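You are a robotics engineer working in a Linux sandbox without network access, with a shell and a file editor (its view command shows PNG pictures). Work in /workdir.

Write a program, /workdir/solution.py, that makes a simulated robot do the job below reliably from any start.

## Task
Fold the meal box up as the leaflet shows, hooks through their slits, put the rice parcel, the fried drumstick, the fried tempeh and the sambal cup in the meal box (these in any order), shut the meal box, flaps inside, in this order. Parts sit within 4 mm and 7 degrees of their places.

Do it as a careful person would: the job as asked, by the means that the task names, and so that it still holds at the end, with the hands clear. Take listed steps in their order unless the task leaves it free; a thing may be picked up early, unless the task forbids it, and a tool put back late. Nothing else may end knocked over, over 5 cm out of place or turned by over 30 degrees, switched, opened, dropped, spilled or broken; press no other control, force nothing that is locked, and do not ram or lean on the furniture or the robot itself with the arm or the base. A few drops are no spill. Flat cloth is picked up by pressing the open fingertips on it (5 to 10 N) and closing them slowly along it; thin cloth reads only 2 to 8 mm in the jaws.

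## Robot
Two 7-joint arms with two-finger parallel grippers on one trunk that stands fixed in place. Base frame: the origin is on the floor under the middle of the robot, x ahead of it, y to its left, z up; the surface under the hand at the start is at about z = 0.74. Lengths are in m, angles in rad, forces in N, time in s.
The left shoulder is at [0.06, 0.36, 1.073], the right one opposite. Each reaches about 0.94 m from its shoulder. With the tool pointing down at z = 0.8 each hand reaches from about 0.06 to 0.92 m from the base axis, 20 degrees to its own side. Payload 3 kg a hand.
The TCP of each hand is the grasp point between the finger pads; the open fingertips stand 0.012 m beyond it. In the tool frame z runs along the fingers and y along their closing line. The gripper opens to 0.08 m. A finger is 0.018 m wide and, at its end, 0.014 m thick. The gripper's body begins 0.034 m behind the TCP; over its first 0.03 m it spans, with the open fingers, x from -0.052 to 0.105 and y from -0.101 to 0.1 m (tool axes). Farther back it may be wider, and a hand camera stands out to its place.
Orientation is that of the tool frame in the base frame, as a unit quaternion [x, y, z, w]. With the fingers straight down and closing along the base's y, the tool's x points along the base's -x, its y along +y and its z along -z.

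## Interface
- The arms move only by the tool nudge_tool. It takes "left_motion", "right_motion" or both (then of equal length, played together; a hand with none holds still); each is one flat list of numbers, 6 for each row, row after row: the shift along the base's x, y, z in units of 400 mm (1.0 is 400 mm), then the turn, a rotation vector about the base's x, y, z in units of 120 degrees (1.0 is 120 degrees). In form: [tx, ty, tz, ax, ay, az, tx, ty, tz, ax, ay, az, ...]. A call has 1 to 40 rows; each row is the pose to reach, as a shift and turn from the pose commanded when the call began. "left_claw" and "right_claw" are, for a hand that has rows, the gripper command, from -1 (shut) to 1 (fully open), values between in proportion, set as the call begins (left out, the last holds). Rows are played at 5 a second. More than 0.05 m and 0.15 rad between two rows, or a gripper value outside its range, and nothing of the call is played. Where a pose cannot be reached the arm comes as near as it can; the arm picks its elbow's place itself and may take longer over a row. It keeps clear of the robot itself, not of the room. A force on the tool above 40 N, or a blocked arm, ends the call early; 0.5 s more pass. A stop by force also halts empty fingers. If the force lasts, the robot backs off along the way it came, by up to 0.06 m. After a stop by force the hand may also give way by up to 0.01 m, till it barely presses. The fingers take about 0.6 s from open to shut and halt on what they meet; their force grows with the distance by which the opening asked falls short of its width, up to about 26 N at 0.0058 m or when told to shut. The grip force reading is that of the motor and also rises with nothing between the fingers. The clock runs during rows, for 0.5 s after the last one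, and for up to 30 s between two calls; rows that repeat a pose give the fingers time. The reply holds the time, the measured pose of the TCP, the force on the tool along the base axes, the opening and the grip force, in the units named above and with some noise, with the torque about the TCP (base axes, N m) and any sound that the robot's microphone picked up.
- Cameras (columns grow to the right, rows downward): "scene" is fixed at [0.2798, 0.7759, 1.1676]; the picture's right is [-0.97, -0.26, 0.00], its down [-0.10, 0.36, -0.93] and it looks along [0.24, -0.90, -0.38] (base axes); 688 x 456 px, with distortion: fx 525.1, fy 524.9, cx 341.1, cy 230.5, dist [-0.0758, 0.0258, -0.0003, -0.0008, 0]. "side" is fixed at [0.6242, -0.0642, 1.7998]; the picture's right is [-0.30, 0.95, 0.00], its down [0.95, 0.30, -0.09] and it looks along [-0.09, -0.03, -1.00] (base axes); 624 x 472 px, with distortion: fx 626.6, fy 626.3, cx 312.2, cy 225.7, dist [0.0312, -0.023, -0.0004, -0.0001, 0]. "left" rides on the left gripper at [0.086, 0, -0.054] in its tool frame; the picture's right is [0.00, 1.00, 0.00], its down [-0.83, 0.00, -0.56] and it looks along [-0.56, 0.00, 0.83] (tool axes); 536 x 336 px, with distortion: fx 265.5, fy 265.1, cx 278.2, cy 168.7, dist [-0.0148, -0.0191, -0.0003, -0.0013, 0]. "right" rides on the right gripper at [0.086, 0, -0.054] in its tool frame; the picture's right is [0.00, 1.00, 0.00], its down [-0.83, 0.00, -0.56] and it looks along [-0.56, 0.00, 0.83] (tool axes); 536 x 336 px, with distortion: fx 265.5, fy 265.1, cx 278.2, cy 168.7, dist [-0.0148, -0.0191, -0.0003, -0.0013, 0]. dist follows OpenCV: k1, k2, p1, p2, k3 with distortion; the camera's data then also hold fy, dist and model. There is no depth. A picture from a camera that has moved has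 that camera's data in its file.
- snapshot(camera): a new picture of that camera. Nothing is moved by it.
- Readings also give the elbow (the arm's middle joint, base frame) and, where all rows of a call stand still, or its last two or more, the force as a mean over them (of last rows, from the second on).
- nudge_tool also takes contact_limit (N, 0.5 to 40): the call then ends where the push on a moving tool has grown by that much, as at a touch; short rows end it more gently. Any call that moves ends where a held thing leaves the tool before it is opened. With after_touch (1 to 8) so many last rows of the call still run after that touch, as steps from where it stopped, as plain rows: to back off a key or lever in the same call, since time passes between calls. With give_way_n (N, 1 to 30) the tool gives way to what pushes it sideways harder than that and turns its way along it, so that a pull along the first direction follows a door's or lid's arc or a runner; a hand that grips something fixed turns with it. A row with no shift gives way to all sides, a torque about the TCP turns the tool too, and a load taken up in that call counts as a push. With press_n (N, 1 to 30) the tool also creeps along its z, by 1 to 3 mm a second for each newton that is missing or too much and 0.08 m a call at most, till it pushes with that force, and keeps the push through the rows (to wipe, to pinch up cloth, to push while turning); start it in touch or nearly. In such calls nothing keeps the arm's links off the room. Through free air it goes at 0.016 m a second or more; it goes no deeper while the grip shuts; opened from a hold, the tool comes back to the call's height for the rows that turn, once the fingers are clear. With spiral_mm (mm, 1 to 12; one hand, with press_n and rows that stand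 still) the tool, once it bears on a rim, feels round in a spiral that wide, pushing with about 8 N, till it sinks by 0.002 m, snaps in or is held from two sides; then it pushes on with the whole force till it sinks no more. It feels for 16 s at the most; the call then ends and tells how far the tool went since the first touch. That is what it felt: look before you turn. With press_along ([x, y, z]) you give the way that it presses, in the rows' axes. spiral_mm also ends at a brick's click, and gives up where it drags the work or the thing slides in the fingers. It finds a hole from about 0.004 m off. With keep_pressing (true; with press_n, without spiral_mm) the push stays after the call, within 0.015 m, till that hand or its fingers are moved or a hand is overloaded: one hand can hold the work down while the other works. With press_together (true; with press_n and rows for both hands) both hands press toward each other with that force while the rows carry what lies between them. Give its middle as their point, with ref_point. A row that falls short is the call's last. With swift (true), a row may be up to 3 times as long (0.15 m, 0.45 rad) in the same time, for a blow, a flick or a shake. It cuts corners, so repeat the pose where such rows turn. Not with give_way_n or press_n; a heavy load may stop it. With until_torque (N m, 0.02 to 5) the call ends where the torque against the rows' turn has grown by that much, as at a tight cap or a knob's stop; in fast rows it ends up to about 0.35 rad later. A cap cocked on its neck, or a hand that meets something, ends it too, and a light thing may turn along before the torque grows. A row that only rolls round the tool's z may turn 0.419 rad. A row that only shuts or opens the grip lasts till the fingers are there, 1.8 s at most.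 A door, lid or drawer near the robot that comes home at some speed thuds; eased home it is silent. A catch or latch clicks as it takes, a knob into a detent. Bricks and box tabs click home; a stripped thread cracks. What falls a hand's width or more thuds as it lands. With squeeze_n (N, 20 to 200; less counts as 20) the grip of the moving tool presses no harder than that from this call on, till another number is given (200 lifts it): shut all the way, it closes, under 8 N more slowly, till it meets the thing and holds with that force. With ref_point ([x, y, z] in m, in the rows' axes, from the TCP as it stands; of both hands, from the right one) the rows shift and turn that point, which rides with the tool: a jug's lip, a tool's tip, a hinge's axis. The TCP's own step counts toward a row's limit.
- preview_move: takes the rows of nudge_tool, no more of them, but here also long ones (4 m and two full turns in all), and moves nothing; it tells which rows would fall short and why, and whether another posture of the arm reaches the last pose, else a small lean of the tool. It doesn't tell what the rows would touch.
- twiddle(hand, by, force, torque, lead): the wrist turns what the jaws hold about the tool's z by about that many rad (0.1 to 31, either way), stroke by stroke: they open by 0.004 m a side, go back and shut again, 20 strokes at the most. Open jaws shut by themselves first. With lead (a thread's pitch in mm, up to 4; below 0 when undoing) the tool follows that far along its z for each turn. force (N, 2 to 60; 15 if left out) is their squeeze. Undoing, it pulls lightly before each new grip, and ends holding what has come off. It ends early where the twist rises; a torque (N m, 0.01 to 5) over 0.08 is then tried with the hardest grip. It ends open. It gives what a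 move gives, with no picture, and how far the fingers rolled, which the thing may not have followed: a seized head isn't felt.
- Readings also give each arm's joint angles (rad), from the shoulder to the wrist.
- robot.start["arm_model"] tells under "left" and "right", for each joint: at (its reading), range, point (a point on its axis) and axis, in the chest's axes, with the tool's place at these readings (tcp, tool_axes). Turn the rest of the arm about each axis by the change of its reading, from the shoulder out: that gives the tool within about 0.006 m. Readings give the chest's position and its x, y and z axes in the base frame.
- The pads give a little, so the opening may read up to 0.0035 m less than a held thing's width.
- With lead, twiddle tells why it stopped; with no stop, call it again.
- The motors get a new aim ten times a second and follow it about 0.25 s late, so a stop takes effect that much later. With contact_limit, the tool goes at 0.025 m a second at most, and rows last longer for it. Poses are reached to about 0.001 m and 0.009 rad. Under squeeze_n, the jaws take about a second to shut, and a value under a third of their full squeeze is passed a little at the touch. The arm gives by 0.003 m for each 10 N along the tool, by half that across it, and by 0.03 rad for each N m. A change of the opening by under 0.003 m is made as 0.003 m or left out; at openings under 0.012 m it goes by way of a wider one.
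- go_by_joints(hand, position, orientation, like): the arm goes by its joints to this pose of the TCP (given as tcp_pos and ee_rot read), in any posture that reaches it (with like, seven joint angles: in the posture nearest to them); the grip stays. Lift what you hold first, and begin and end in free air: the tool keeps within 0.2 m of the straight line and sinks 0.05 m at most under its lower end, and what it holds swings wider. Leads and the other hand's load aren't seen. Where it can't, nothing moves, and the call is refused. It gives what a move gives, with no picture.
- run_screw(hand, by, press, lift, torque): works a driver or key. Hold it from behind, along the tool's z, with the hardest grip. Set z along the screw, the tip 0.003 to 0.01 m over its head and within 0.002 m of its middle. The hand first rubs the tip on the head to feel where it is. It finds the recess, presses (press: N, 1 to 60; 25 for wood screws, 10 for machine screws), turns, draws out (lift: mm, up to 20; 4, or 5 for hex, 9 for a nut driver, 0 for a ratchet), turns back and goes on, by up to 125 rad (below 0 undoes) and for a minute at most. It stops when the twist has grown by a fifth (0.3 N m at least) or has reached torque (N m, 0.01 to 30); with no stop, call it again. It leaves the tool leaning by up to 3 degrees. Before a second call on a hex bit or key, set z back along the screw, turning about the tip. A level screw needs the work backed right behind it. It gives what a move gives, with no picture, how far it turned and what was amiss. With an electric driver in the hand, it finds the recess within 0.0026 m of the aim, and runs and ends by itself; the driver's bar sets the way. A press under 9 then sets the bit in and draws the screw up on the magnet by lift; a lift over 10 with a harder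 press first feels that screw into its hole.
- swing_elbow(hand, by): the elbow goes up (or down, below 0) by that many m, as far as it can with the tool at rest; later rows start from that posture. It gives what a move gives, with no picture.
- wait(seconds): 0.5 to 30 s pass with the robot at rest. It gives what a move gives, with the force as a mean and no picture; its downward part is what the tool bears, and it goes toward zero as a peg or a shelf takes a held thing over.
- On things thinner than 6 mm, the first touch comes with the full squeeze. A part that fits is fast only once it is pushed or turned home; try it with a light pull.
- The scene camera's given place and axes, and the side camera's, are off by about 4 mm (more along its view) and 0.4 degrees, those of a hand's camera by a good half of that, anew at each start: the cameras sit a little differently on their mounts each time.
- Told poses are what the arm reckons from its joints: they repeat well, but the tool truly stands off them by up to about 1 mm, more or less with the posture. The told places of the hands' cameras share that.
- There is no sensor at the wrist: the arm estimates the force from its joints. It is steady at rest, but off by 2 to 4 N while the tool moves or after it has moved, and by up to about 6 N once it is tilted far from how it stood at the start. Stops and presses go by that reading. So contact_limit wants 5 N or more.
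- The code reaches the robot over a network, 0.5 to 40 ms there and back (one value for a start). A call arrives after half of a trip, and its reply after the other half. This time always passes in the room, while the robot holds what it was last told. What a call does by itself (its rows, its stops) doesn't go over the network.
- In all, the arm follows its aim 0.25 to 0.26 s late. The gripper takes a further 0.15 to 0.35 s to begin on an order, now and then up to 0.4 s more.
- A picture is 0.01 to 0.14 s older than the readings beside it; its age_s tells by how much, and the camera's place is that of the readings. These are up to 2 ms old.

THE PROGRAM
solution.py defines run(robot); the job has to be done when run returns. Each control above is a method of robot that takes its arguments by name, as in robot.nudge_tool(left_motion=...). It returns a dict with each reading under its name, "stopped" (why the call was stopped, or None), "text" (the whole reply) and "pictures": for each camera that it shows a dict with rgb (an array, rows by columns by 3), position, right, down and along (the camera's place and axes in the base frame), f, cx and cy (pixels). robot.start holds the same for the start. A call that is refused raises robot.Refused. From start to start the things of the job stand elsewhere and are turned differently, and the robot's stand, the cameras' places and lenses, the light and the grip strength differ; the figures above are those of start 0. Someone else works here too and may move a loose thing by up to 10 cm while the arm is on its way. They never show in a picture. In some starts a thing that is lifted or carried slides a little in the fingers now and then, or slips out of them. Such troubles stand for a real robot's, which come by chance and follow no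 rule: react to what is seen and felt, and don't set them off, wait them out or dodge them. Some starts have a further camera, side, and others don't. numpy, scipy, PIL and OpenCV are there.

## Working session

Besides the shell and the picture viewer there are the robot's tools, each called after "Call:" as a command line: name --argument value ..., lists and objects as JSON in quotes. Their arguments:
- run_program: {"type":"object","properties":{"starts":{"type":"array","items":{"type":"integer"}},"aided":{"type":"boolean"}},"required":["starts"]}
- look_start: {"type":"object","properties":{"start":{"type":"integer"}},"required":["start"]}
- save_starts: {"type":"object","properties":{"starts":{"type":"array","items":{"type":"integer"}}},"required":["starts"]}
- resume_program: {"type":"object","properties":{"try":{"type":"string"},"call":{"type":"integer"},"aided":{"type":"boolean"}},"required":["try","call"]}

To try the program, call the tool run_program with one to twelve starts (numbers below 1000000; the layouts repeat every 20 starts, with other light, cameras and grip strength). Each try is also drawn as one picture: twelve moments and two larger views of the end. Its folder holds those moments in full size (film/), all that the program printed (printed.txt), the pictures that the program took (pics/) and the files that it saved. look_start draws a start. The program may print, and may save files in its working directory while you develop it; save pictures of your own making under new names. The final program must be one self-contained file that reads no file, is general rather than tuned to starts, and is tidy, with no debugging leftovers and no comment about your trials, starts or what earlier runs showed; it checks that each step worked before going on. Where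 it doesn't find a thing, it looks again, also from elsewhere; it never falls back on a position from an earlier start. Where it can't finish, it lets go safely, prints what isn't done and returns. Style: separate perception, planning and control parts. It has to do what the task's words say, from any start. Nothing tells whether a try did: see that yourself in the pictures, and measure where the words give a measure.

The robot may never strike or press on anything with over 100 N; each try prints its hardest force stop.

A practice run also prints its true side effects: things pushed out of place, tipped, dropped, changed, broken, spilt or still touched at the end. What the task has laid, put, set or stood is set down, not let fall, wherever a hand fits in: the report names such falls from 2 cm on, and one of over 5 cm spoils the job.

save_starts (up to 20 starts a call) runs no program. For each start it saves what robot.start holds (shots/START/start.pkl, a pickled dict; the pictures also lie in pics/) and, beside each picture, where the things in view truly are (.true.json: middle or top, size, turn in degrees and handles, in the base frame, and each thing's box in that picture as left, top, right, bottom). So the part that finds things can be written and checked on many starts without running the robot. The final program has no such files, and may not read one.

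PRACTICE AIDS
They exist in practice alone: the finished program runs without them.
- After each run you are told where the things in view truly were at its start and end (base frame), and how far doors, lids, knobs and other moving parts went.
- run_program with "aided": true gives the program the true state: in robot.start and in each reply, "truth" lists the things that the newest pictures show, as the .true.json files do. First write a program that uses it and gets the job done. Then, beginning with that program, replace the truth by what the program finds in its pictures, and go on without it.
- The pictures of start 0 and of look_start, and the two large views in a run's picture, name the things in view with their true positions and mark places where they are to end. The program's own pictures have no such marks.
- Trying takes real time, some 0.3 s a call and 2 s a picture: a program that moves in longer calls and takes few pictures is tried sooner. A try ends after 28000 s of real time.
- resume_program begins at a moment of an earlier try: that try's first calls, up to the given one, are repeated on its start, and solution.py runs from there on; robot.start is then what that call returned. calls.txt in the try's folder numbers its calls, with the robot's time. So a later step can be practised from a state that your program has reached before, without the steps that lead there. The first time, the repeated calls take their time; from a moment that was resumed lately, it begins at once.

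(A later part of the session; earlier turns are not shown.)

```bash
cd /workdir && cat dev/job.py
```

```text
class Bench:
    """The arms and the hands' cameras, and what they have shown of the table and the box."""

    def __init__(self, robot):
        self.robot, self.arms = robot, Arms(robot)
        self.mounts = {hand: Pose() for hand in HANDS}
        self.table = None
        self.box = Box(flat_pose(600, 0, TABLE, 0), dict.fromkeys(PANELS, 0))
        self.doubts = {}
        self.holder = None

    def side_of(self, hand):
        return hand if self.box.frame.yaw > 0 else -hand

    def nearer_hand(self):
        return LEFT if self.box.frame.p[1] > 0 else RIGHT

    def is_at(self, place, distance, angle):
        offset = place.inverse() @ self.box.frame
        return np.linalg.norm(offset.p) < distance and abs(offset.yaw) < angle

    def believe(self, box):
        self.box, self.arms.frame = box, box.frame

    def expect(self, angles):
        self.believe(self.box.folded(angles))

    def view(self, hand):
        name = HANDS[hand]
        if not self.arms.still:
            self.arms.wait(0.5)
        reply = self.robot.snapshot(camera=name)
        parts = [self.arms.measured(each).apply(part)
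                 for each in HANDS for part in hand_blocks(self.arms.gap(each), whole=each != hand)]
        trace_view(self, hand, reply, parts)  #DEV
        return View(hand, reply["pictures"][name], self.mounts, parts, self.arms.offsets[hand])

    def look(self, *hands, within=np.inf, **search):
        """See where the box is, and settle the doubts about its creases."""
        views, before = [self.view(hand) for hand in hands], self.box.frame
        box = locate_box(views, self.box, self.doubts, **search)
        trace_look(self, views, box, self.doubts)  #DEV
        if not box:
            raise Setback("the box is not to be seen")
        self.believe(box)
        self.doubts = {}
        if not self.is_at(before, within, within):
            raise Setback("the box has moved")
        return views

    def over(self, hand, pose, height=110):
        """Waypoints that take a hand up, across and down to pose."""
        return [self.arms.aim(hand).lifted_to(height), pose.lifted_to(height), pose.at(150)]

    def send_off(self, goals, height, gaps=None):
        if self.holder and self.holder[0] in goals:
            self.holder = None
        self.arms.move({hand: [self.arms.aim(hand).lifted_to(height), goal] for hand, goal in goals.items()}, gaps)
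        for hand in goals:
            self.settle(hand)

    def settle(self, hand, wide=False):
        self.arms.settle(hand, elbow_spread(hand, self.box.frame, wide))

    def withdraw(self, *hands):
        """Take hands to where they see the box from their own sides."""
        height = 200 if self.box.angles["wall", BACK] < 20 else 260
        self.send_off({hand: lookout(self.side_of(hand), height) for hand in hands}, height - 90)

    def inspect(self, *hands):
        self.withdraw(*hands)
        if len(hands) == 2:
            self.doubts |= {tab: (35, 90) for tab in TABS if self.box.angles[tab] > 72}
        self.look(*hands)

    def go_high(self, *hands, vantage=VANTAGES[0]):
        """Take hands to where they overlook the whole table."""
        self.send_off({hand: self.arms.frame.inverse() @ survey_pose(hand, vantage) for hand in hands}, 260)

    def survey(self):
        """Search the whole table for the box, from one vantage after another."""
        for vantage in VANTAGES:
            with suppress(Setback):
                self.go_high(*HANDS, vantage=vantage)
                self.arms.move({hand: [] for hand in HANDS}, dict.fromkeys(HANDS, 80))
                return self.look(*HANDS, reach=320, swing=180)
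        raise Setback("the box is nowhere to be seen")

    def let_go(self):
        """Loosen any grip, and draw each hand out along its fingers and up."""
        self.holder = None
        for hand in 2 * list(HANDS):
            with suppress(Setback):
                if self.arms.pose(hand).p[2] < 220:
                    self.arms.go(hand, gap=max(20, self.arms.gap(hand) + 6))
                    out = self.arms.pose(hand) @ Pose((0, 0, -50), speed=80)
                    self.arms.go(hand, out, out.lifted_to(260))

    def recover(self):
        """After a setback: untangle the arms, and see afresh where the box is and how it stands."""
        for hand in HANDS:
            with suppress(Setback):
                self.arms.go_by_joints(hand, survey_pose(hand, VANTAGES[0]), EASY_POSTURE)
        doubts = self.doubts
        if self.box.angles["wall", BACK] > 75:
            doubts = self.doubts = {"lid": (-30, 50), "tuck": (-30, 60)} | doubts
        self.survey()
        if doubts:
            self.doubts = doubts
            self.inspect(*HANDS)


class Task:
    """One thing to be achieved: what it is, what to do for it, and how to tell that it is done."""

    def __init__(self, aim, act, is_done, tries=6):
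        self.aim, self.act, self.is_done, self.tries = aim, act, is_done, tries

    def achieve(self, bench):
        shaken = False
        for attempt in range(self.tries + 1):
            try:
                if shaken:
                    bench.recover()
                    shaken = False
                if self.is_done():
                    return True
                if attempt < self.tries:
                    trace_task(self, bench, attempt)  #DEV
                    self.act()
            except Setback as setback:
                print(f"Setback in trying to {self.aim}: {setback}")
                log('SETBACK', setback)  #DEV
                bench.let_go()
                shaken = True
        return False


class Stage:
    """A part of the job."""

    def __init__(self, bench):
        self.bench, self.arms = bench, bench.arms

    def angle(self, name):
        return self.bench.box.angles[name]

    def folding(self, aim, name, least, act, *arguments):
        return Task(aim, partial(act, *arguments), lambda: self.angle(name) > least)

    def hooking(self, aim, act):
        return Task(aim, act, lambda: not self.open_corners(), 10)

    def open_corners(self):
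        return [tab[1:] for tab in TABS if self.angle(tab) < 72]

    def squeeze_corner(self):
        """On the upright box: press a tab home while the other hand presses on the tab opposite."""
        hand, end = self.open_corners()[0]

        def both(deeper, speed):
            self.arms.move({each: [upright_tab_pose(self.bench.side_of(each), end, deeper).at(speed)] for each in HANDS})
        hand = self.bench.side_of(hand)
        self.bench.inspect(*HANDS)
        self.bench.doubts = dict.fromkeys(TABS, (35, 90))
        self.arms.move({each: self.bench.over(each, upright_tab_pose(self.bench.side_of(each), end, -42)) for each in HANDS},
                       dict.fromkeys(HANDS, 20))
        self.arms.go(-hand, upright_tab_pose(self.bench.side_of(-hand), end, -1).at(40))
        both(0, 30)
        st(self.arms, 'squeeze 0', 1, -1)  #DEV
        both(4, 10)
        st(self.arms, 'squeeze 4', 1, -1)  #DEV
        both(-42, 60)
        st(self.arms, 'off')  #DEV
        self.bench.expect({("tab", side, end): 90 for side in HANDS})
        self.bench.inspect(*HANDS)


class Folder(Stage):
    """Folds the flat blank up into an open box."""

    def __init__(self, bench):
        super().__init__(bench)
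        self.place = None
        self.calibrated = False
        self.squared = {}
        self.rise = dict.fromkeys(HANDS, 0.5)

    def tasks(self):
        yield Task("find the blank and the table's edge", self.find_blank, lambda: self.place)
        yield Task("slide the blank to the table's edge", self.slide, lambda: self.bench.is_at(self.place, 9, 4), 9)
        yield Task("calibrate the cameras", self.calibrate, lambda: self.calibrated)
        for hand, word in HANDS.items():
            yield self.folding(f"fold up the {word} wall", ("side", hand), 86, self.fold_side, hand)
        for hand, word in reversed(HANDS.items()):
            for end, which in ENDS.items():
                yield self.folding(f"fold the {which} {word} hook", ("hook", hand, end), 70, self.fold_hook, hand, end)
            yield self.folding(f"crease the {word} wing", ("wing", hand), 20, self.crease_wing, hand)
            yield self.folding(f"bend the back {word} tab", ("tab", hand, BACK), 45, self.bend_back_tab, hand)
        yield self.hooking("hook in the four corners", self.lock_corner)
        for hand, word in HANDS.items():
            yield Task(f"square the {word} wall", partial(self.square_wall, hand), partial(self.squared.get, hand))
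        yield Task("turn the box round", partial(turn_box, self.bench), partial(is_turned, self.bench))

    def find_blank(self):
        views = self.bench.survey()
        self.bench.believe(fit_box(views, self.bench.box.folded({"lid": 0}), mounts=self.bench.mounts))
        table = Table(views)
        if table.edge:
            self.bench.table, self.place = table, folding_place(table)
            log('goal', table.edge, self.place.p)  #DEV

    def slide(self):
        """Press on the blank with the open fingers and take it along, slowly, lest it chatter."""
        hand, press, path = plan_slide(self.bench.table, self.bench.box, self.place)
        if len(path) < 2:
            raise Setback("the blank is out of reach")
        self.arms.go(hand, press.shifted(z=150), gap=80)
        self.bench.look(hand, within=15)
        self.arms.go(hand, press.shifted(z=14).at(150), press.at(12))
        self.arms.go(hand, *[(self.arms.frame.inverse() @ place @ press).at(11) for place in path[1:]])
        self.bench.believe(Box(path[-1], self.bench.box.angles))
        self.bench.go_high(hand)
        self.bench.look(*HANDS)

    def calibrate(self):
        """From how the blank appears, find how each camera sits on its hand and how the arms' reckonings differ."""
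        seen = {}
        for hand in HANDS:
            views = []
            for pose in calibration_poses(hand):
                self.arms.go(hand, pose)
                views.append(self.bench.view(hand))
            self.bench.send_off({hand: lookout(hand, out=300)}, 200)
            seen[hand] = calibrate_camera(views, self.bench.box, self.bench.mounts)
            trace_look(self.bench, views, seen[hand], None)  #DEV
        if not all(seen.values()) or np.linalg.norm(seen[LEFT].frame.p - seen[RIGHT].frame.p) > 6:
            raise Setback("the views of the blank do not agree")
        for hand in HANDS:
            self.arms.correct(hand, (seen[-hand].frame.p - seen[hand].frame.p) / 2)
        self.calibrated = True

    def hold(self, hand, y, wide=False):
        """Pin the blank to the table with the open fingers of one hand."""
        if not self.bench.is_at(self.place, 30, 12):
            self.bench.go_high(*HANDS)
            self.slide()
        if self.bench.holder == (hand, y, wide):
            return
        self.bench.withdraw(-hand)
        pose = holding_pose(hand, y)
        self.arms.go(hand, *self.bench.over(hand, pose.lifted_to(85), 85), gap=80)
        self.bench.settle(hand, wide)
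        self.arms.go(hand, pose.shifted(z=14).at(150), pose.at(10))
        self.bench.holder = hand, y, wide
        self.bench.look(-hand, within=10)

    def feel_card(self, hand, crease):
        """Touch the card near its edge, to learn how much higher the table is than the arm reckons."""
        out = crease.length - 5
        self.arms.go(hand, *self.bench.over(hand, crease.edge(out, 5), 40), crease.edge(out, 0).at(8), gap=0)
        self.rise[hand] = self.arms.pose(hand).p[2] - crease.edge(out, CARD).p[2]
        self.arms.go(hand, crease.edge(out, 3.5).at(30), crease.edge(out + 9, 3.5).at(50))

    def catch_edge(self, hand, crease):
        """Press the fingers against a panel's cut edge; returns how far from the crease they met it, if they did."""
        start, end = crease.length + 4, crease.length - 4
        up = aim = self.rise[hand] + 0.4
        for _ in range(5):
            self.arms.go(hand, crease.edge(start, up + 2).at(100), crease.edge(start, up).at(5),
                         crease.edge(start - 3, aim).at(8), crease.edge(end, aim).at(8))
            offset = self.arms.pose(hand).p - crease.edge(0, up).p
            met = offset @ crease.frame.R[:, 0]
            st(self.arms, f'caught up {up:.1f} aim {aim:.1f} du {met - crease.length:.1f}', hand)  #DEV
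            if offset[2] > 0.45:
                aim -= min(offset[2], 0.8)
            elif met < end + 2:
                end = met - 3.5
            else:
                return met
        return None

    def prise(self, hand, crease, angle):
        """Lift a flat panel by friction on its cut edge."""
        met = self.catch_edge(hand, crease)
        if not met:
            raise Setback("the fingers do not catch the edge of the card")
        radius, up = met - 3.5, self.rise[hand] + 0.4
        self.arms.go(hand, *[crease.edge(radius * cos(a), radius * sin(a) + up).at(25) for a in steps(0, angle, 7)[1:]])
        st(self.arms, 'prised', hand)  #DEV

    def loosen_wall(self, hand, crease):
        """Bend a wall up so that it springs back to where a finger fits under it."""
        self.feel_card(hand, crease)
        self.prise(hand, crease, 42)
        if np.linalg.norm(self.arms.pose(hand).p - self.arms.aim(hand).p) < 1.3:
            raise Setback("the wall slipped off the fingers")
        self.arms.go(hand, crease.edge(64, 36).at(100))

    def fold_side(self, hand):
        """Fold a side wall almost flat onto the floor, so that it springs back to upright."""
        name = "side", hand
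        crease = Crease(name, 0)
        self.hold(-hand, 40)
        self.bench.doubts = {name: (0, 120)}
        if self.angle(name) < 12:
            self.loosen_wall(hand, crease)
        else:
            self.arms.go(hand, crease.edge(64, 36), gap=0)
        onward = [crease.on_face(46, a).at(100) for a in (105, 120, 135, 150, 160, 164, 167, 168)]
        self.arms.go(hand, *crease.sweep(90), *onward)
        st(self.arms, 'top', hand)  #DEV
        self.arms.wait(0.6)
        self.arms.go(hand, *[crease.on_face(46, a).at(100) for a in (150, 130, 110, 90, 75)], crease.edge(14, 75))
        self.bench.expect({name: 91})
        self.bench.inspect(hand)

    def fold_hook(self, hand, end):
        """Roll a hook right over onto its tab, so that it springs back to square."""
        name = "hook", hand, end
        crease = Crease(name, 76 * end, 18)
        self.hold(-hand, 0, wide=True)
        self.bench.doubts = {name: (0, 50)}
        if self.angle(name) < 25:
            self.feel_card(hand, crease)
        else:
            self.arms.go(hand, *self.bench.over(hand, crease.edge(16, 4), 40), gap=0)
        shift = (self.catch_edge(hand, crease) or crease.length) - crease.length
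        rise = self.rise[hand]
        way = [crease.edge(8 * cos(a) + shift, 8 * sin(a) + rise).at(10) for a in (15, 30, 45, 60)]
        way += [crease.edge(8 * cos(a) + shift, 8 * sin(a) + rise + 1, 18 * (180 - a) / 120).at(12)
< truncated lines 333-464 >
..._high(-hand)
    arms.go(hand, grip.shifted(80 * bench.side_of(hand), -15, 100), grip.shifted(z=30), grip.at(80), gap=20)
    arms.pinch(hand)
    shift = frame.inverse().apply(goal.p)
    way = [flat_pose(*shift[:2] * t, 2, swing * t) @ grip for t in steps(0, 1, 8 / max(abs(swing), 40))]
    arms.go(hand, *way, way[-1].shifted(z=-2))
    bench.believe(Box(goal, bench.box.angles))
    arms.go(hand, gap=20)
    arms.go(hand, grip.shifted(z=30).at(100), grip.shifted(0, -20, 60), Pose((-200 * hand, -40, 160), grip.R))
    bench.inspect(*HANDS)


class Packer(Stage):
    """Puts the foods in the open box."""

    def __init__(self, bench):
        super().__init__(bench)
        self.packed = {}

    def tasks(self):
        for food in SPOTS:
            yield Task(f"put the {food.name} in the box", partial(self.pack, food), partial(self.packed.get, food))

    def pack(self, food):
        if not is_turned(self.bench):
            turn_box(self.bench)
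        hand, grip = self.approach(food)
        asked = self.grasp(hand, food, grip)
        try:
            self.put_in(hand, food, asked)
        except Setback as setback:
            print(f"Setback in carrying the {food.name}: {setback}")
            log('SETBACK', setback)  #DEV
            if self.holds(hand, asked) and food not in self.packed:
                self.put_back(hand, food, grip)
        self.take_stock(hand, food)
        for each, azimuth in SHOVES:
            if each in self.packed and CUP not in self.packed:
                self.shove(hand, each, azimuth)

    def search(self, food):
        """Look over the table for a food, from one vantage after another."""
        around_box = (MAP_X[:, None] > self.bench.table.edge) & ~cells_near(self.bench.box.frame.p, 100)
        for vantage in VANTAGES:
            self.bench.go_high(*HANDS, vantage=vantage)
            ratings = {}
            for view in self.bench.look(*HANDS):
                ratings |= FoodFinder(view, food).find(around_box & cells_near((60, 360 * view.hand), 800))
            if ratings:
                return best_rated(ratings)
        raise Setback(f"the {food.name} is nowhere to be seen")

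    def approach(self, food):
        """Come down over a food, looking again on the way; returns the hand and its grip in the base frame."""
        pose = self.search(food)
        hand = LEFT if pose.p[1] > self.bench.box.frame.p[1] else RIGHT
        self.bench.send_off({-hand: lookout(self.bench.side_of(-hand), out=225)}, 260)
        grip, height, travel = plan_grip(hand, food, pose), 150, 230
        for _ in range(6):
            hover = self.arms.frame.inverse() @ grip.shifted(z=height)
            self.arms.go(hand, *self.bench.over(hand, hover, travel), gap=80)
            if height > 100:
                self.bench.settle(hand)
            pose = best_rated(FoodFinder(self.bench.view(hand), food).find(cells_near(pose.p, 140)))
            if not pose:
                break
            before, grip = grip, plan_grip(hand, food, pose)
            still = np.linalg.norm(grip.p - before.p) < height / 10
            if still and height < 100:
                return hand, grip
            height, travel = (60, 0) if still else (150, 150)
        raise Setback(f"the {food.name} is not where it was seen")

    def holds(self, hand, asked):
        return self.arms.gap(hand) > asked + 0.6

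    def grasp(self, hand, food, grip):
        """Close gently on a food; returns the opening that was asked for, which the food keeps the fingers from."""
        grip = self.arms.frame.inverse() @ grip
        self.arms.go(hand, grip.shifted(z=50), grip.shifted(z=26).at(100), gap=food.width + 22)
        self.arms.go(hand, grip.at(25), contact_limit=7)
        if self.arms.pose(hand).p[2] > grip.p[2] + 3:
            raise Setback("the fingers have come down on something")
        for asked in food.width - vec(4.5, 7.5, 10.5):
            self.arms.go(hand, gap=asked)
            log('grasp', asked, self.arms.gap(hand), self.arms.read(hand, 'grasp_force'))  #DEV
            if self.holds(hand, asked + 0.6):
                return asked
        raise Setback(f"the fingers have missed the {food.name}")

    def put_in(self, hand, food, asked):
        held = food_grip(food).inverse()
        spot = Packing(food, self.packed).spot(held)
        ahead = spot.shifted(y=-18, z=78)
        beside = ahead.shifted(230 * self.bench.side_of(hand) - ahead.p[0])
        self.arms.go(hand, self.arms.aim(hand).shifted(z=40).at(100), beside, ahead, carrying=True)
        self.bench.look(-hand, within=20)
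        log('spot', spot.p, round(spot.yaw + 90), 'held', ferr(food, self.arms.measured(hand) @ held))  #DEV
        self.arms.go(hand, ahead, spot.shifted(z=66).at(80), carrying=True)
        self.arms.go(hand, spot.at(25), contact_limit=7, carrying=True)
        st(self.arms, f'down {self.arms.pose(hand).p[2] - spot.p[2]:.1f} gap {self.arms.gap(hand):.1f}', hand)  #DEV
        if not self.holds(hand, asked):
            raise Setback("it has slipped out")
        if self.arms.pose(hand).p[2] > spot.p[2] + 14:
            raise Setback("something is in its way")
        self.arms.go(hand, gap=food.width + 5)
        self.packed[food] = spot @ held
        self.arms.go(hand, spot.shifted(z=60).at(80))

    def over_lid(self, hand, pose):
        return [self.arms.aim(hand).shifted(y=-15).lifted_to(240), pose.lifted_to(240), pose.at(150)]

    def put_back(self, hand, food, grip):
        grip = self.arms.frame.inverse() @ grip
        self.arms.go(hand, *self.over_lid(hand, grip.shifted(z=15)))
        self.arms.go(hand, grip.at(25), contact_limit=7)
        self.arms.go(hand, gap=food.width + 15)

    def shove(self, hand, food, azimuth):
        """Push a food aside with the shut fingers, to make room for the next."""
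        way = Packing(food, self.packed).shove(self.packed[food], azimuth)
        log('shove', azimuth, way and [p.p[:2] for p in way])  #DEV
        if not way:
            return
        start, touch, end = way
        self.arms.go(hand, self.arms.aim(hand).shifted(y=-35), start.shifted(0, -18, 80), start.shifted(z=57).at(80), gap=0)
        self.arms.go(hand, start.shifted(z=22).at(80))
        self.arms.go(hand, start.at(25), end.at(20), contact_limit=7)
        st(self.arms, 'shoved', hand)  #DEV
        direction = vec(cos(azimuth), sin(azimuth), 0)
        reached = self.arms.aim(hand)
        self.packed[food] = self.packed[food].shifted(*direction * max((reached.p - touch.p) @ direction, 0))
        clear = reached.shifted(*-3 * direction)
        self.arms.go(hand, clear, clear.shifted(z=57).at(80))
        self.take_stock(hand, food)

    def take_stock(self, hand, newest):
        """Look into the box from above, to see what lies where."""
        pose = Pose((0, 10, 185), hand_axes(-90, -12))
        self.arms.go(hand, *self.over_lid(hand, pose), gap=80)
        view, _ = self.bench.look(hand, -hand)
        frame = self.bench.box.frame
        cells = frame.inverse().apply(np.stack(np.broadcast_arrays(MAP_X[:, None], MAP_Y, TABLE), axis=-1))
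        inside = (np.abs(cells[..., 0]) < 76) & (np.abs(cells[..., 1]) < 46)
        for food in {**self.packed, newest: None}:
            if food in self.packed:
                allowed = inside & cells_near(frame.apply(self.packed[food].p), 20)
            else:
                allowed = inside & ~np.any([cells_near(frame.apply(each.p), 35) for each in self.packed.values()], axis=0)
            seen = best_rated(FoodFinder(view, food).find(allowed))
            if seen:
                self.packed[food] = frame.inverse() @ seen
        trace_stock(self)  #DEV


class Closer(Stage):
    """Shuts the lid with its three flaps inside."""

    def tasks(self):
        yield from self.preparations()
        yield Task("shut the lid with its flaps inside", self.shut, self.is_shut, 8)

    def preparations(self):
        yield self.hooking("hook in any corner that has come loose", self.squeeze_corner)
        for hand, word in HANDS.items():
            yield self.folding(f"fold in the {word} wing", ("wing", -hand), 70, self.fold_wing, hand)
        yield self.folding("crease the tuck flap", "tuck", 22, self.crease_tuck_flap)
        yield self.folding("bend the lid forward", "lid", 25, self.bend_lid)

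    def lid(self):
        """How far the lid leans forward of upright."""
        return self.angle(("wall", BACK)) + self.angle("lid") - 90

    def are_in(self, *flaps):
        return all(self.angle(flap) > 70 for flap in flaps)

    def is_shut(self):
        return self.lid() > 87.5 and self.are_in("tuck", *WINGS) and not self.open_corners()

    def inspect_flaps(self):
        """Look from higher up than usual, as the fingers would hide the top of the upright lid."""
        self.bench.send_off({hand: lookout(-hand, 340) for hand in HANDS}, 170)
        self.bench.look(*HANDS)

    def take_lid(self, hand):
        """Pinch the tuck flap and hold the lid upright by it."""
        if not is_turned(self.bench) and self.lid() < 10:
            turn_box(self.bench)
        self.bench.doubts = {"lid": (-10, 20)}
        self.bench.inspect(*HANDS)
        way = [tuck_grip_pose(-hand, lid, self.angle("tuck")).at(100) for lid in steps(self.lid(), 0, 8)]
        self.arms.go(hand, way[0] @ Pose((0, 0, -50)), way[0], gap=30)
        self.arms.pinch(hand)
        self.bench.doubts = {"lid": (-10, 30), "tuck": (-10, 60)}
        self.arms.go(hand, *way)

    def fold_wing(self, hand):
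        """Pinch a wing almost flat against the lid, so that it springs back to just past square."""
        way = [wing_pose(-hand, *stage) for stage in
               ((-45, 4), (-22, 4), (-16, 4), (-11, 10), (-4, 13), (2, 13.5), (12, 13.5), (17, 10))]
        self.take_lid(-hand)
        self.bench.doubts[("wing", -hand)] = 20, 100
        self.arms.go(hand, way[0], gap=0)
        self.arms.go(hand, way[1].at(25), gap=16)
        st(self.arms, 'by wing', hand, -hand)  #DEV
        self.arms.go(hand, *[pose.at(20) for pose in way[2:-1]])
        st(self.arms, f'slot {self.arms.gap(hand):.1f}', hand, -hand)  #DEV
        self.arms.go(hand, *3 * [way[-1].at(15)], gap=0)
        st(self.arms, f'hem {self.arms.gap(hand):.1f} {self.arms.read(hand, "grasp_force")}', hand, -hand)  #DEV
        self.arms.go(hand, gap=56)
        st(self.arms, 'open', hand, -hand)  #DEV
        self.arms.go(hand, way[0].at(100))
        self.arms.go(-hand, gap=30)
        self.arms.go(-hand, self.arms.aim(-hand).shifted(z=50))
        self.bench.expect({("wing", -hand): 93})
        self.inspect_flaps()

    def crease_tuck_flap(self):
        """Pinch the flap and roll it forward, with the farther hand, whose wrist has more room for that."""
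        hand = -self.bench.nearer_hand()
        self.take_lid(hand)
        self.arms.go(hand, *[tuck_grip_pose(-hand, 0, a) for a in steps(self.angle("tuck"), 90, 8)])
        st(self.arms, 'rolled', hand)  #DEV
        self.arms.go(hand, *[tuck_grip_pose(-hand, 0, a) for a in steps(82, 40, 8)])
        self.arms.go(hand, gap=30)
        self.arms.go(hand, self.arms.aim(hand) @ Pose((0, 0, -45)), lookout(-hand))
        self.bench.expect({"tuck": 35})
        self.inspect_flaps()

    def push_lid(self, last, dwell=0):
        """Push the lid down to the last angle with the shut fingers, and let it spring back."""
        way = [lid_push_pose(-LEFT, lid).at(70 if lid < 70 else 15) for lid in steps(self.lid() - 6, last, 7)]
        self.bench.withdraw(*HANDS)
        self.bench.doubts = {"lid": (0, last - 15), "tuck": (15, last - 5)}
        self.arms.go(LEFT, way[0].lifted_to(240), *way, gap=0)
        st(self.arms, 'lid bent', LEFT)  #DEV
        if dwell:
            self.arms.wait(dwell)
            st(self.arms, 'dwelt', LEFT)  #DEV
        back = [lid_push_pose(-LEFT, lid).at(100) for lid in steps(last, last - 44, 7)]
        self.arms.go(LEFT, *back, back[-1].shifted(z=65), lookout(-LEFT))

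    def bend_lid(self):
        """Crease the lid so far forward that a hand fits in behind the box."""
        self.push_lid(66)
        self.bench.expect({"lid": 32})
        self.bench.inspect(*HANDS)

    def ease_tuck_flap(self):
        """Lever the flap open over the front wall, as one that has set square has no spring to hold the lid."""
        self.push_lid(92, dwell=1)
        self.bench.expect({"tuck": 55})
        self.bench.inspect(*HANDS)

    def shut(self):
        """Take up the shutting from wherever the lid and its flaps stand."""
        hand = -self.bench.nearer_hand()
        for task in self.preparations():
            if not task.is_done():
                return task.act()
        if self.lid() < 72 and self.angle("tuck") > 75:
            return self.ease_tuck_flap()
        self.bench.doubts = {"lid": (20, 95), "tuck": (-20, 45)}
        if self.lid() < 78 or not self.are_in("tuck"):
            self.tuck_in(hand)
        else:
            self.steer(hand, 73, self.bench.over(hand, tucking_pose(-hand, 73, self.lid() - 8, -68, 64), 165))
        self.steer(hand, 73, [tucking_pose(-hand, 73, lid, -68, 60).at(10) for lid in (85, 88, 90.5)])
        self.bench.expect(dict.fromkeys(("lid", "tuck"), 90))
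        self.bench.inspect(*HANDS)

    def steer(self, hand, gap, way):
        self.arms.go(hand, *way, gap=gap)
        st(self.arms, f'tuck {self.arms.gap(hand):.1f}', hand)  #DEV
        if np.linalg.norm(self.arms.pose(hand).p - self.arms.aim(hand).p) > 7:
            raise Setback("a flap has jammed")

    def tuck_in(self, hand):
        """The front finger steers the flap in as the rear one lowers the lid; the other hand backs the box."""
        behind = backing_pose(hand, 14)
        round_box = [behind.shifted(190 * hand, 0, 130), behind.shifted(150 * hand, 0, 40)]
        arc = [tucking_pose(-hand, 56, *stage).at(30) for stage in plan_tuck(self.angle("tuck"))]
        way = [arc[0].shifted(*lid_point(lid, 0, 98, 0) - lid_point(62, 0, 98, 0)).at(70)
               for lid in steps(min(self.lid(), 62) - 10, 62, 7)]
        self.steer(hand, 56, self.bench.over(hand, way[0], 225) + way)
        self.arms.go(-hand, *round_box, behind, backing_pose(hand, 0.5).at(30), gap=80)
        st(self.arms, 'backed', -hand)  #DEV
        self.steer(hand, 56, arc)
        for gap, stages in LOWERING.items():
            self.steer(hand, gap, [tucking_pose(-hand, gap, *stage).at(25) for stage in stages])
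        self.arms.go(-hand, behind.at(60), *reversed(round_box))


def run(robot):
    bench = Bench(robot)
    tasks = [task for stage in (Folder, Packer, Closer) for task in stage(bench).tasks()]
    tasks = trace_start(bench, tasks)  #DEV
    while tasks and tasks[0].achieve(bench):
        tasks.pop(0)
    if tasks:
        bench.let_go()
        print("Not done:", "; ".join(task.aim for task in tasks))
    else:
        print("The meal box is folded, filled and shut.")
    trace_end(bench)  #DEV
```

```bash
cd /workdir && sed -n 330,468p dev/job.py
```

```text
        rise = self.rise[hand]
        way = [crease.edge(8 * cos(a) + shift, 8 * sin(a) + rise).at(10) for a in (15, 30, 45, 60)]
        way += [crease.edge(8 * cos(a) + shift, 8 * sin(a) + rise + 1, 18 * (180 - a) / 120).at(12)
                for a in (75, 90, 105, 120, 135, 150, 160, 168, 176)]
        self.arms.go(hand, *way)
        st(self.arms, 'hook', hand)  #DEV
        self.arms.wait(0.5)
        self.arms.go(hand, crease.edge(-6, 25, 0).at(60))
        self.bench.expect({name: 90})
        self.bench.inspect(hand)

    def crease_wing(self, hand):
        """Start the fold of a wing of the lid, which hangs over the table's edge."""
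        name = "wing", hand
        self.hold(-hand, 56, wide=True)
        crease = wing_crease(self.bench.table, self.bench.box.frame, hand)
        self.bench.doubts = {name: (0, 60)}
        self.arms.go(hand, *self.bench.over(hand, crease.edge(34, -10), 40), crease.edge(20.5, -10).at(12), gap=0)
        met = (self.arms.pose(hand).p - crease.edge(0, -10).p) @ crease.frame.R[:, 0]
        radius = met - 4.5
        st(self.arms, f'met {met:.1f}', hand)  #DEV
        self.arms.go(hand, *[crease.edge(radius * cos(a) + 2.3, radius * sin(a) - 10).at(12) for a in steps(0, 72, 8)])
        st(self.arms, 'top', hand)  #DEV
        self.arms.go(hand, crease.edge(32, 11).at(60))
        self.bench.expect({name: 34})
        self.bench.inspect(hand)

    def bend_back_tab(self, hand):
        """Loosen the tab by its hook, then raise it by its corner, so as not to bend the hook open."""
        name = "tab", hand, BACK
        by_hook, crease = Crease(name, 88), Crease(name, 103)
        self.hold(-hand, 56, wide=True)
        self.bench.doubts = {name: (0, 75)}
        self.arms.go(hand, *self.bench.over(hand, by_hook.edge(46, 5), 40), gap=0)
        if self.angle(name) < 15:
            self.prise(hand, by_hook, 56)
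            self.arms.go(hand, by_hook.edge(46, 28).at(60))
            st(self.arms, 'loose', hand)  #DEV
        self.arms.go(hand, *crease.sweep(88), *[crease.on_face(30, a).at(60) for a in (100, 112, 120, 125)])
        st(self.arms, 'tab', hand)  #DEV
        self.arms.go(hand, *[crease.on_face(30, a) for a in (110, 90, 70, 55)], crease.edge(42, 42).at(100))
        self.bench.expect({name: 62})
        self.bench.inspect(hand)

    def lock_corner(self):
        """Bring a corner's tab round the side wall till its hook clicks through the slit."""
        hand, end = self.open_corners()[0]
        first = (-hand, end) in self.open_corners()
        if self.angle(("wall", BACK)) > 75:
            self.squeeze_corner()
        elif end == FRONT:
            self.lock_front_corner(hand, first)
        else:
            self.lock_tipped_corner(self.bench.nearer_hand())

    def press_home(self, hand, end, way):
        """Push a tab well past the click of its hook, as a hook that has only just caught works loose."""
        self.arms.clicks = 0
        self.arms.go(hand, *way)
        st(self.arms, 'pressed', hand, -hand)  #DEV
        if self.arms.clicks:
            self.bench.expect({("wall", end): 90, ("tab", hand, end): 90})

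    def lock_front_corner(self, hand, first):
        self.hold(-hand, 56)
        self.bench.doubts = {("wall", FRONT): (0, 95), ("tab", hand, FRONT): (0, 90)}
        slack = -1.6 if first else 3
        if first:
            self.arms.go(hand, Pose((120 * hand, -110, 130), hand_axes(90)))
            if self.angle(("wall", FRONT)) < 12:
                self.loosen_wall(hand, Crease(("wall", FRONT), 40 * hand, 0, 1))
            crease = Crease(("wall", FRONT), 87.3 * hand, -10, 1)
            self.arms.go(hand, crease.edge(62, 36).at(60), *crease.sweep(88), gap=60)
        else:
            self.arms.go(hand, *self.bench.over(hand, corner_pose(hand, 0, slack).shifted(y=-12)), gap=60)
        approach = [corner_pose(hand, a, slack).at(40) for a in (0, 15, 30, 45, 60, 70, 78, 84, 90)]
        self.press_home(hand, FRONT, approach + [corner_pose(hand, 90, slack, 5).at(10)])
        self.arms.go(hand, approach[-1], approach[-1].shifted(15 * hand, -15).at(50))
        st(self.arms, 'off')  #DEV
        self.bench.inspect(*HANDS)

    def tip(self, hand, last):
        """Roll the gripped box on from where it is, and ease it down on the table."""
        first = min(range(92), key=lambda a: np.linalg.norm(tipping_pose(hand, a).R - self.arms.aim(hand).R))
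        self.arms.go(hand, *[tipping_pose(hand, a).at(60 if abs(last - a) > 5 else 12) for a in steps(first, last, 5)])

    def lock_tipped_corner(self, hand):
        """Roll the box onto its back wall with the other hand, and press the tab home while it lies so."""
        grip = tipping_pose(-hand, 0)
        self.bench.withdraw(*HANDS)
        self.bench.doubts = {("wall", BACK): (0, 95), ("tab", hand, BACK): (35, 90), "lid": (-5, 5)}
        self.bench.settle(-hand, wide=True)
        self.arms.go(-hand, grip.lifted_to(130), grip.shifted(z=35), grip.at(50), gap=30)
        self.arms.pinch(-hand)
        self.bench.believe(Box(tipping_place(self.bench.table, self.bench.box.frame), self.bench.box.angles))
        for _ in range(3):
            if (hand, BACK) in self.open_corners():
                with suppress(Setback):
                    self.tip(-hand, 91)
                    st(self.arms, 'tipped', -hand)  #DEV
                    self.arms.go(hand, *self.bench.over(hand, tipped_tab_pose(hand, -35)), gap=80)
                    self.press_home(hand, BACK, [tipped_tab_pose(hand, 0).at(30), tipped_tab_pose(hand, 4).at(10)])
                self.arms.go(hand, self.arms.aim(hand).shifted(35 * hand).at(100), lookout(hand))
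        self.tip(-hand, 0)
        self.arms.go(-hand, gap=20)
        self.arms.go(-hand, grip.shifted(y=-15, z=30).at(100), grip.shifted(-80 * hand, -15, 60), lookout(-hand))
        self.bench.inspect(*HANDS)

    def square_wall(self, hand):
        """Pinch a side wall and a tab together, as a wall that leans in leaves no room for the lid's wing."""
        grip = side_grip_pose(hand, -42)
        way = [grip.shifted(80 * hand, z=100), grip.shifted(z=30)]
        self.arms.go(hand, *way, grip.at(60), gap=20)
        self.arms.pinch(hand)
        self.arms.go(hand, gap=20)
        self.arms.go(hand, *reversed(way))
        self.bench.inspect(*HANDS)
        st(self.arms, 'squared ' + ' '.join(f"{k}={TR[k]['now']}" for k in ('RW', 'LW', 'FRT', 'FLT', 'BRT', 'BLT') if k in TR))  #DEV
        self.squared[hand] = not self.open_corners()
        if not self.squared[hand]:
            self.squeeze_corner()


def is_turned(bench):
    return bench.is_at(packing_place(bench.table, bench.box.frame), 35, 10)


def turn_box(bench):
    """Take the box by a side wall and set it with its lid away, so that the forearms need not pass over that."""
    arms, frame = bench.arms, bench.box.frame
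    goal = packing_place(bench.table, frame)
    hand = bench.nearer_hand()
    swing = wrap(goal.yaw - frame.yaw - 90 * hand) + 90 * hand
    grip = side_grip_pose(bench.side_of(hand), -18)
    bench.go_high(-hand)
    arms.go(hand, grip.shifted(80 * bench.side_of(hand), -15, 100), grip.shifted(z=30), grip.at(80), gap=20)
    arms.pinch(hand)
    shift = frame.inverse().apply(goal.p)
    way = [flat_pose(*shift[:2] * t, 2, swing * t) @ grip for t in steps(0, 1, 8 / max(abs(swing), 40))]
```

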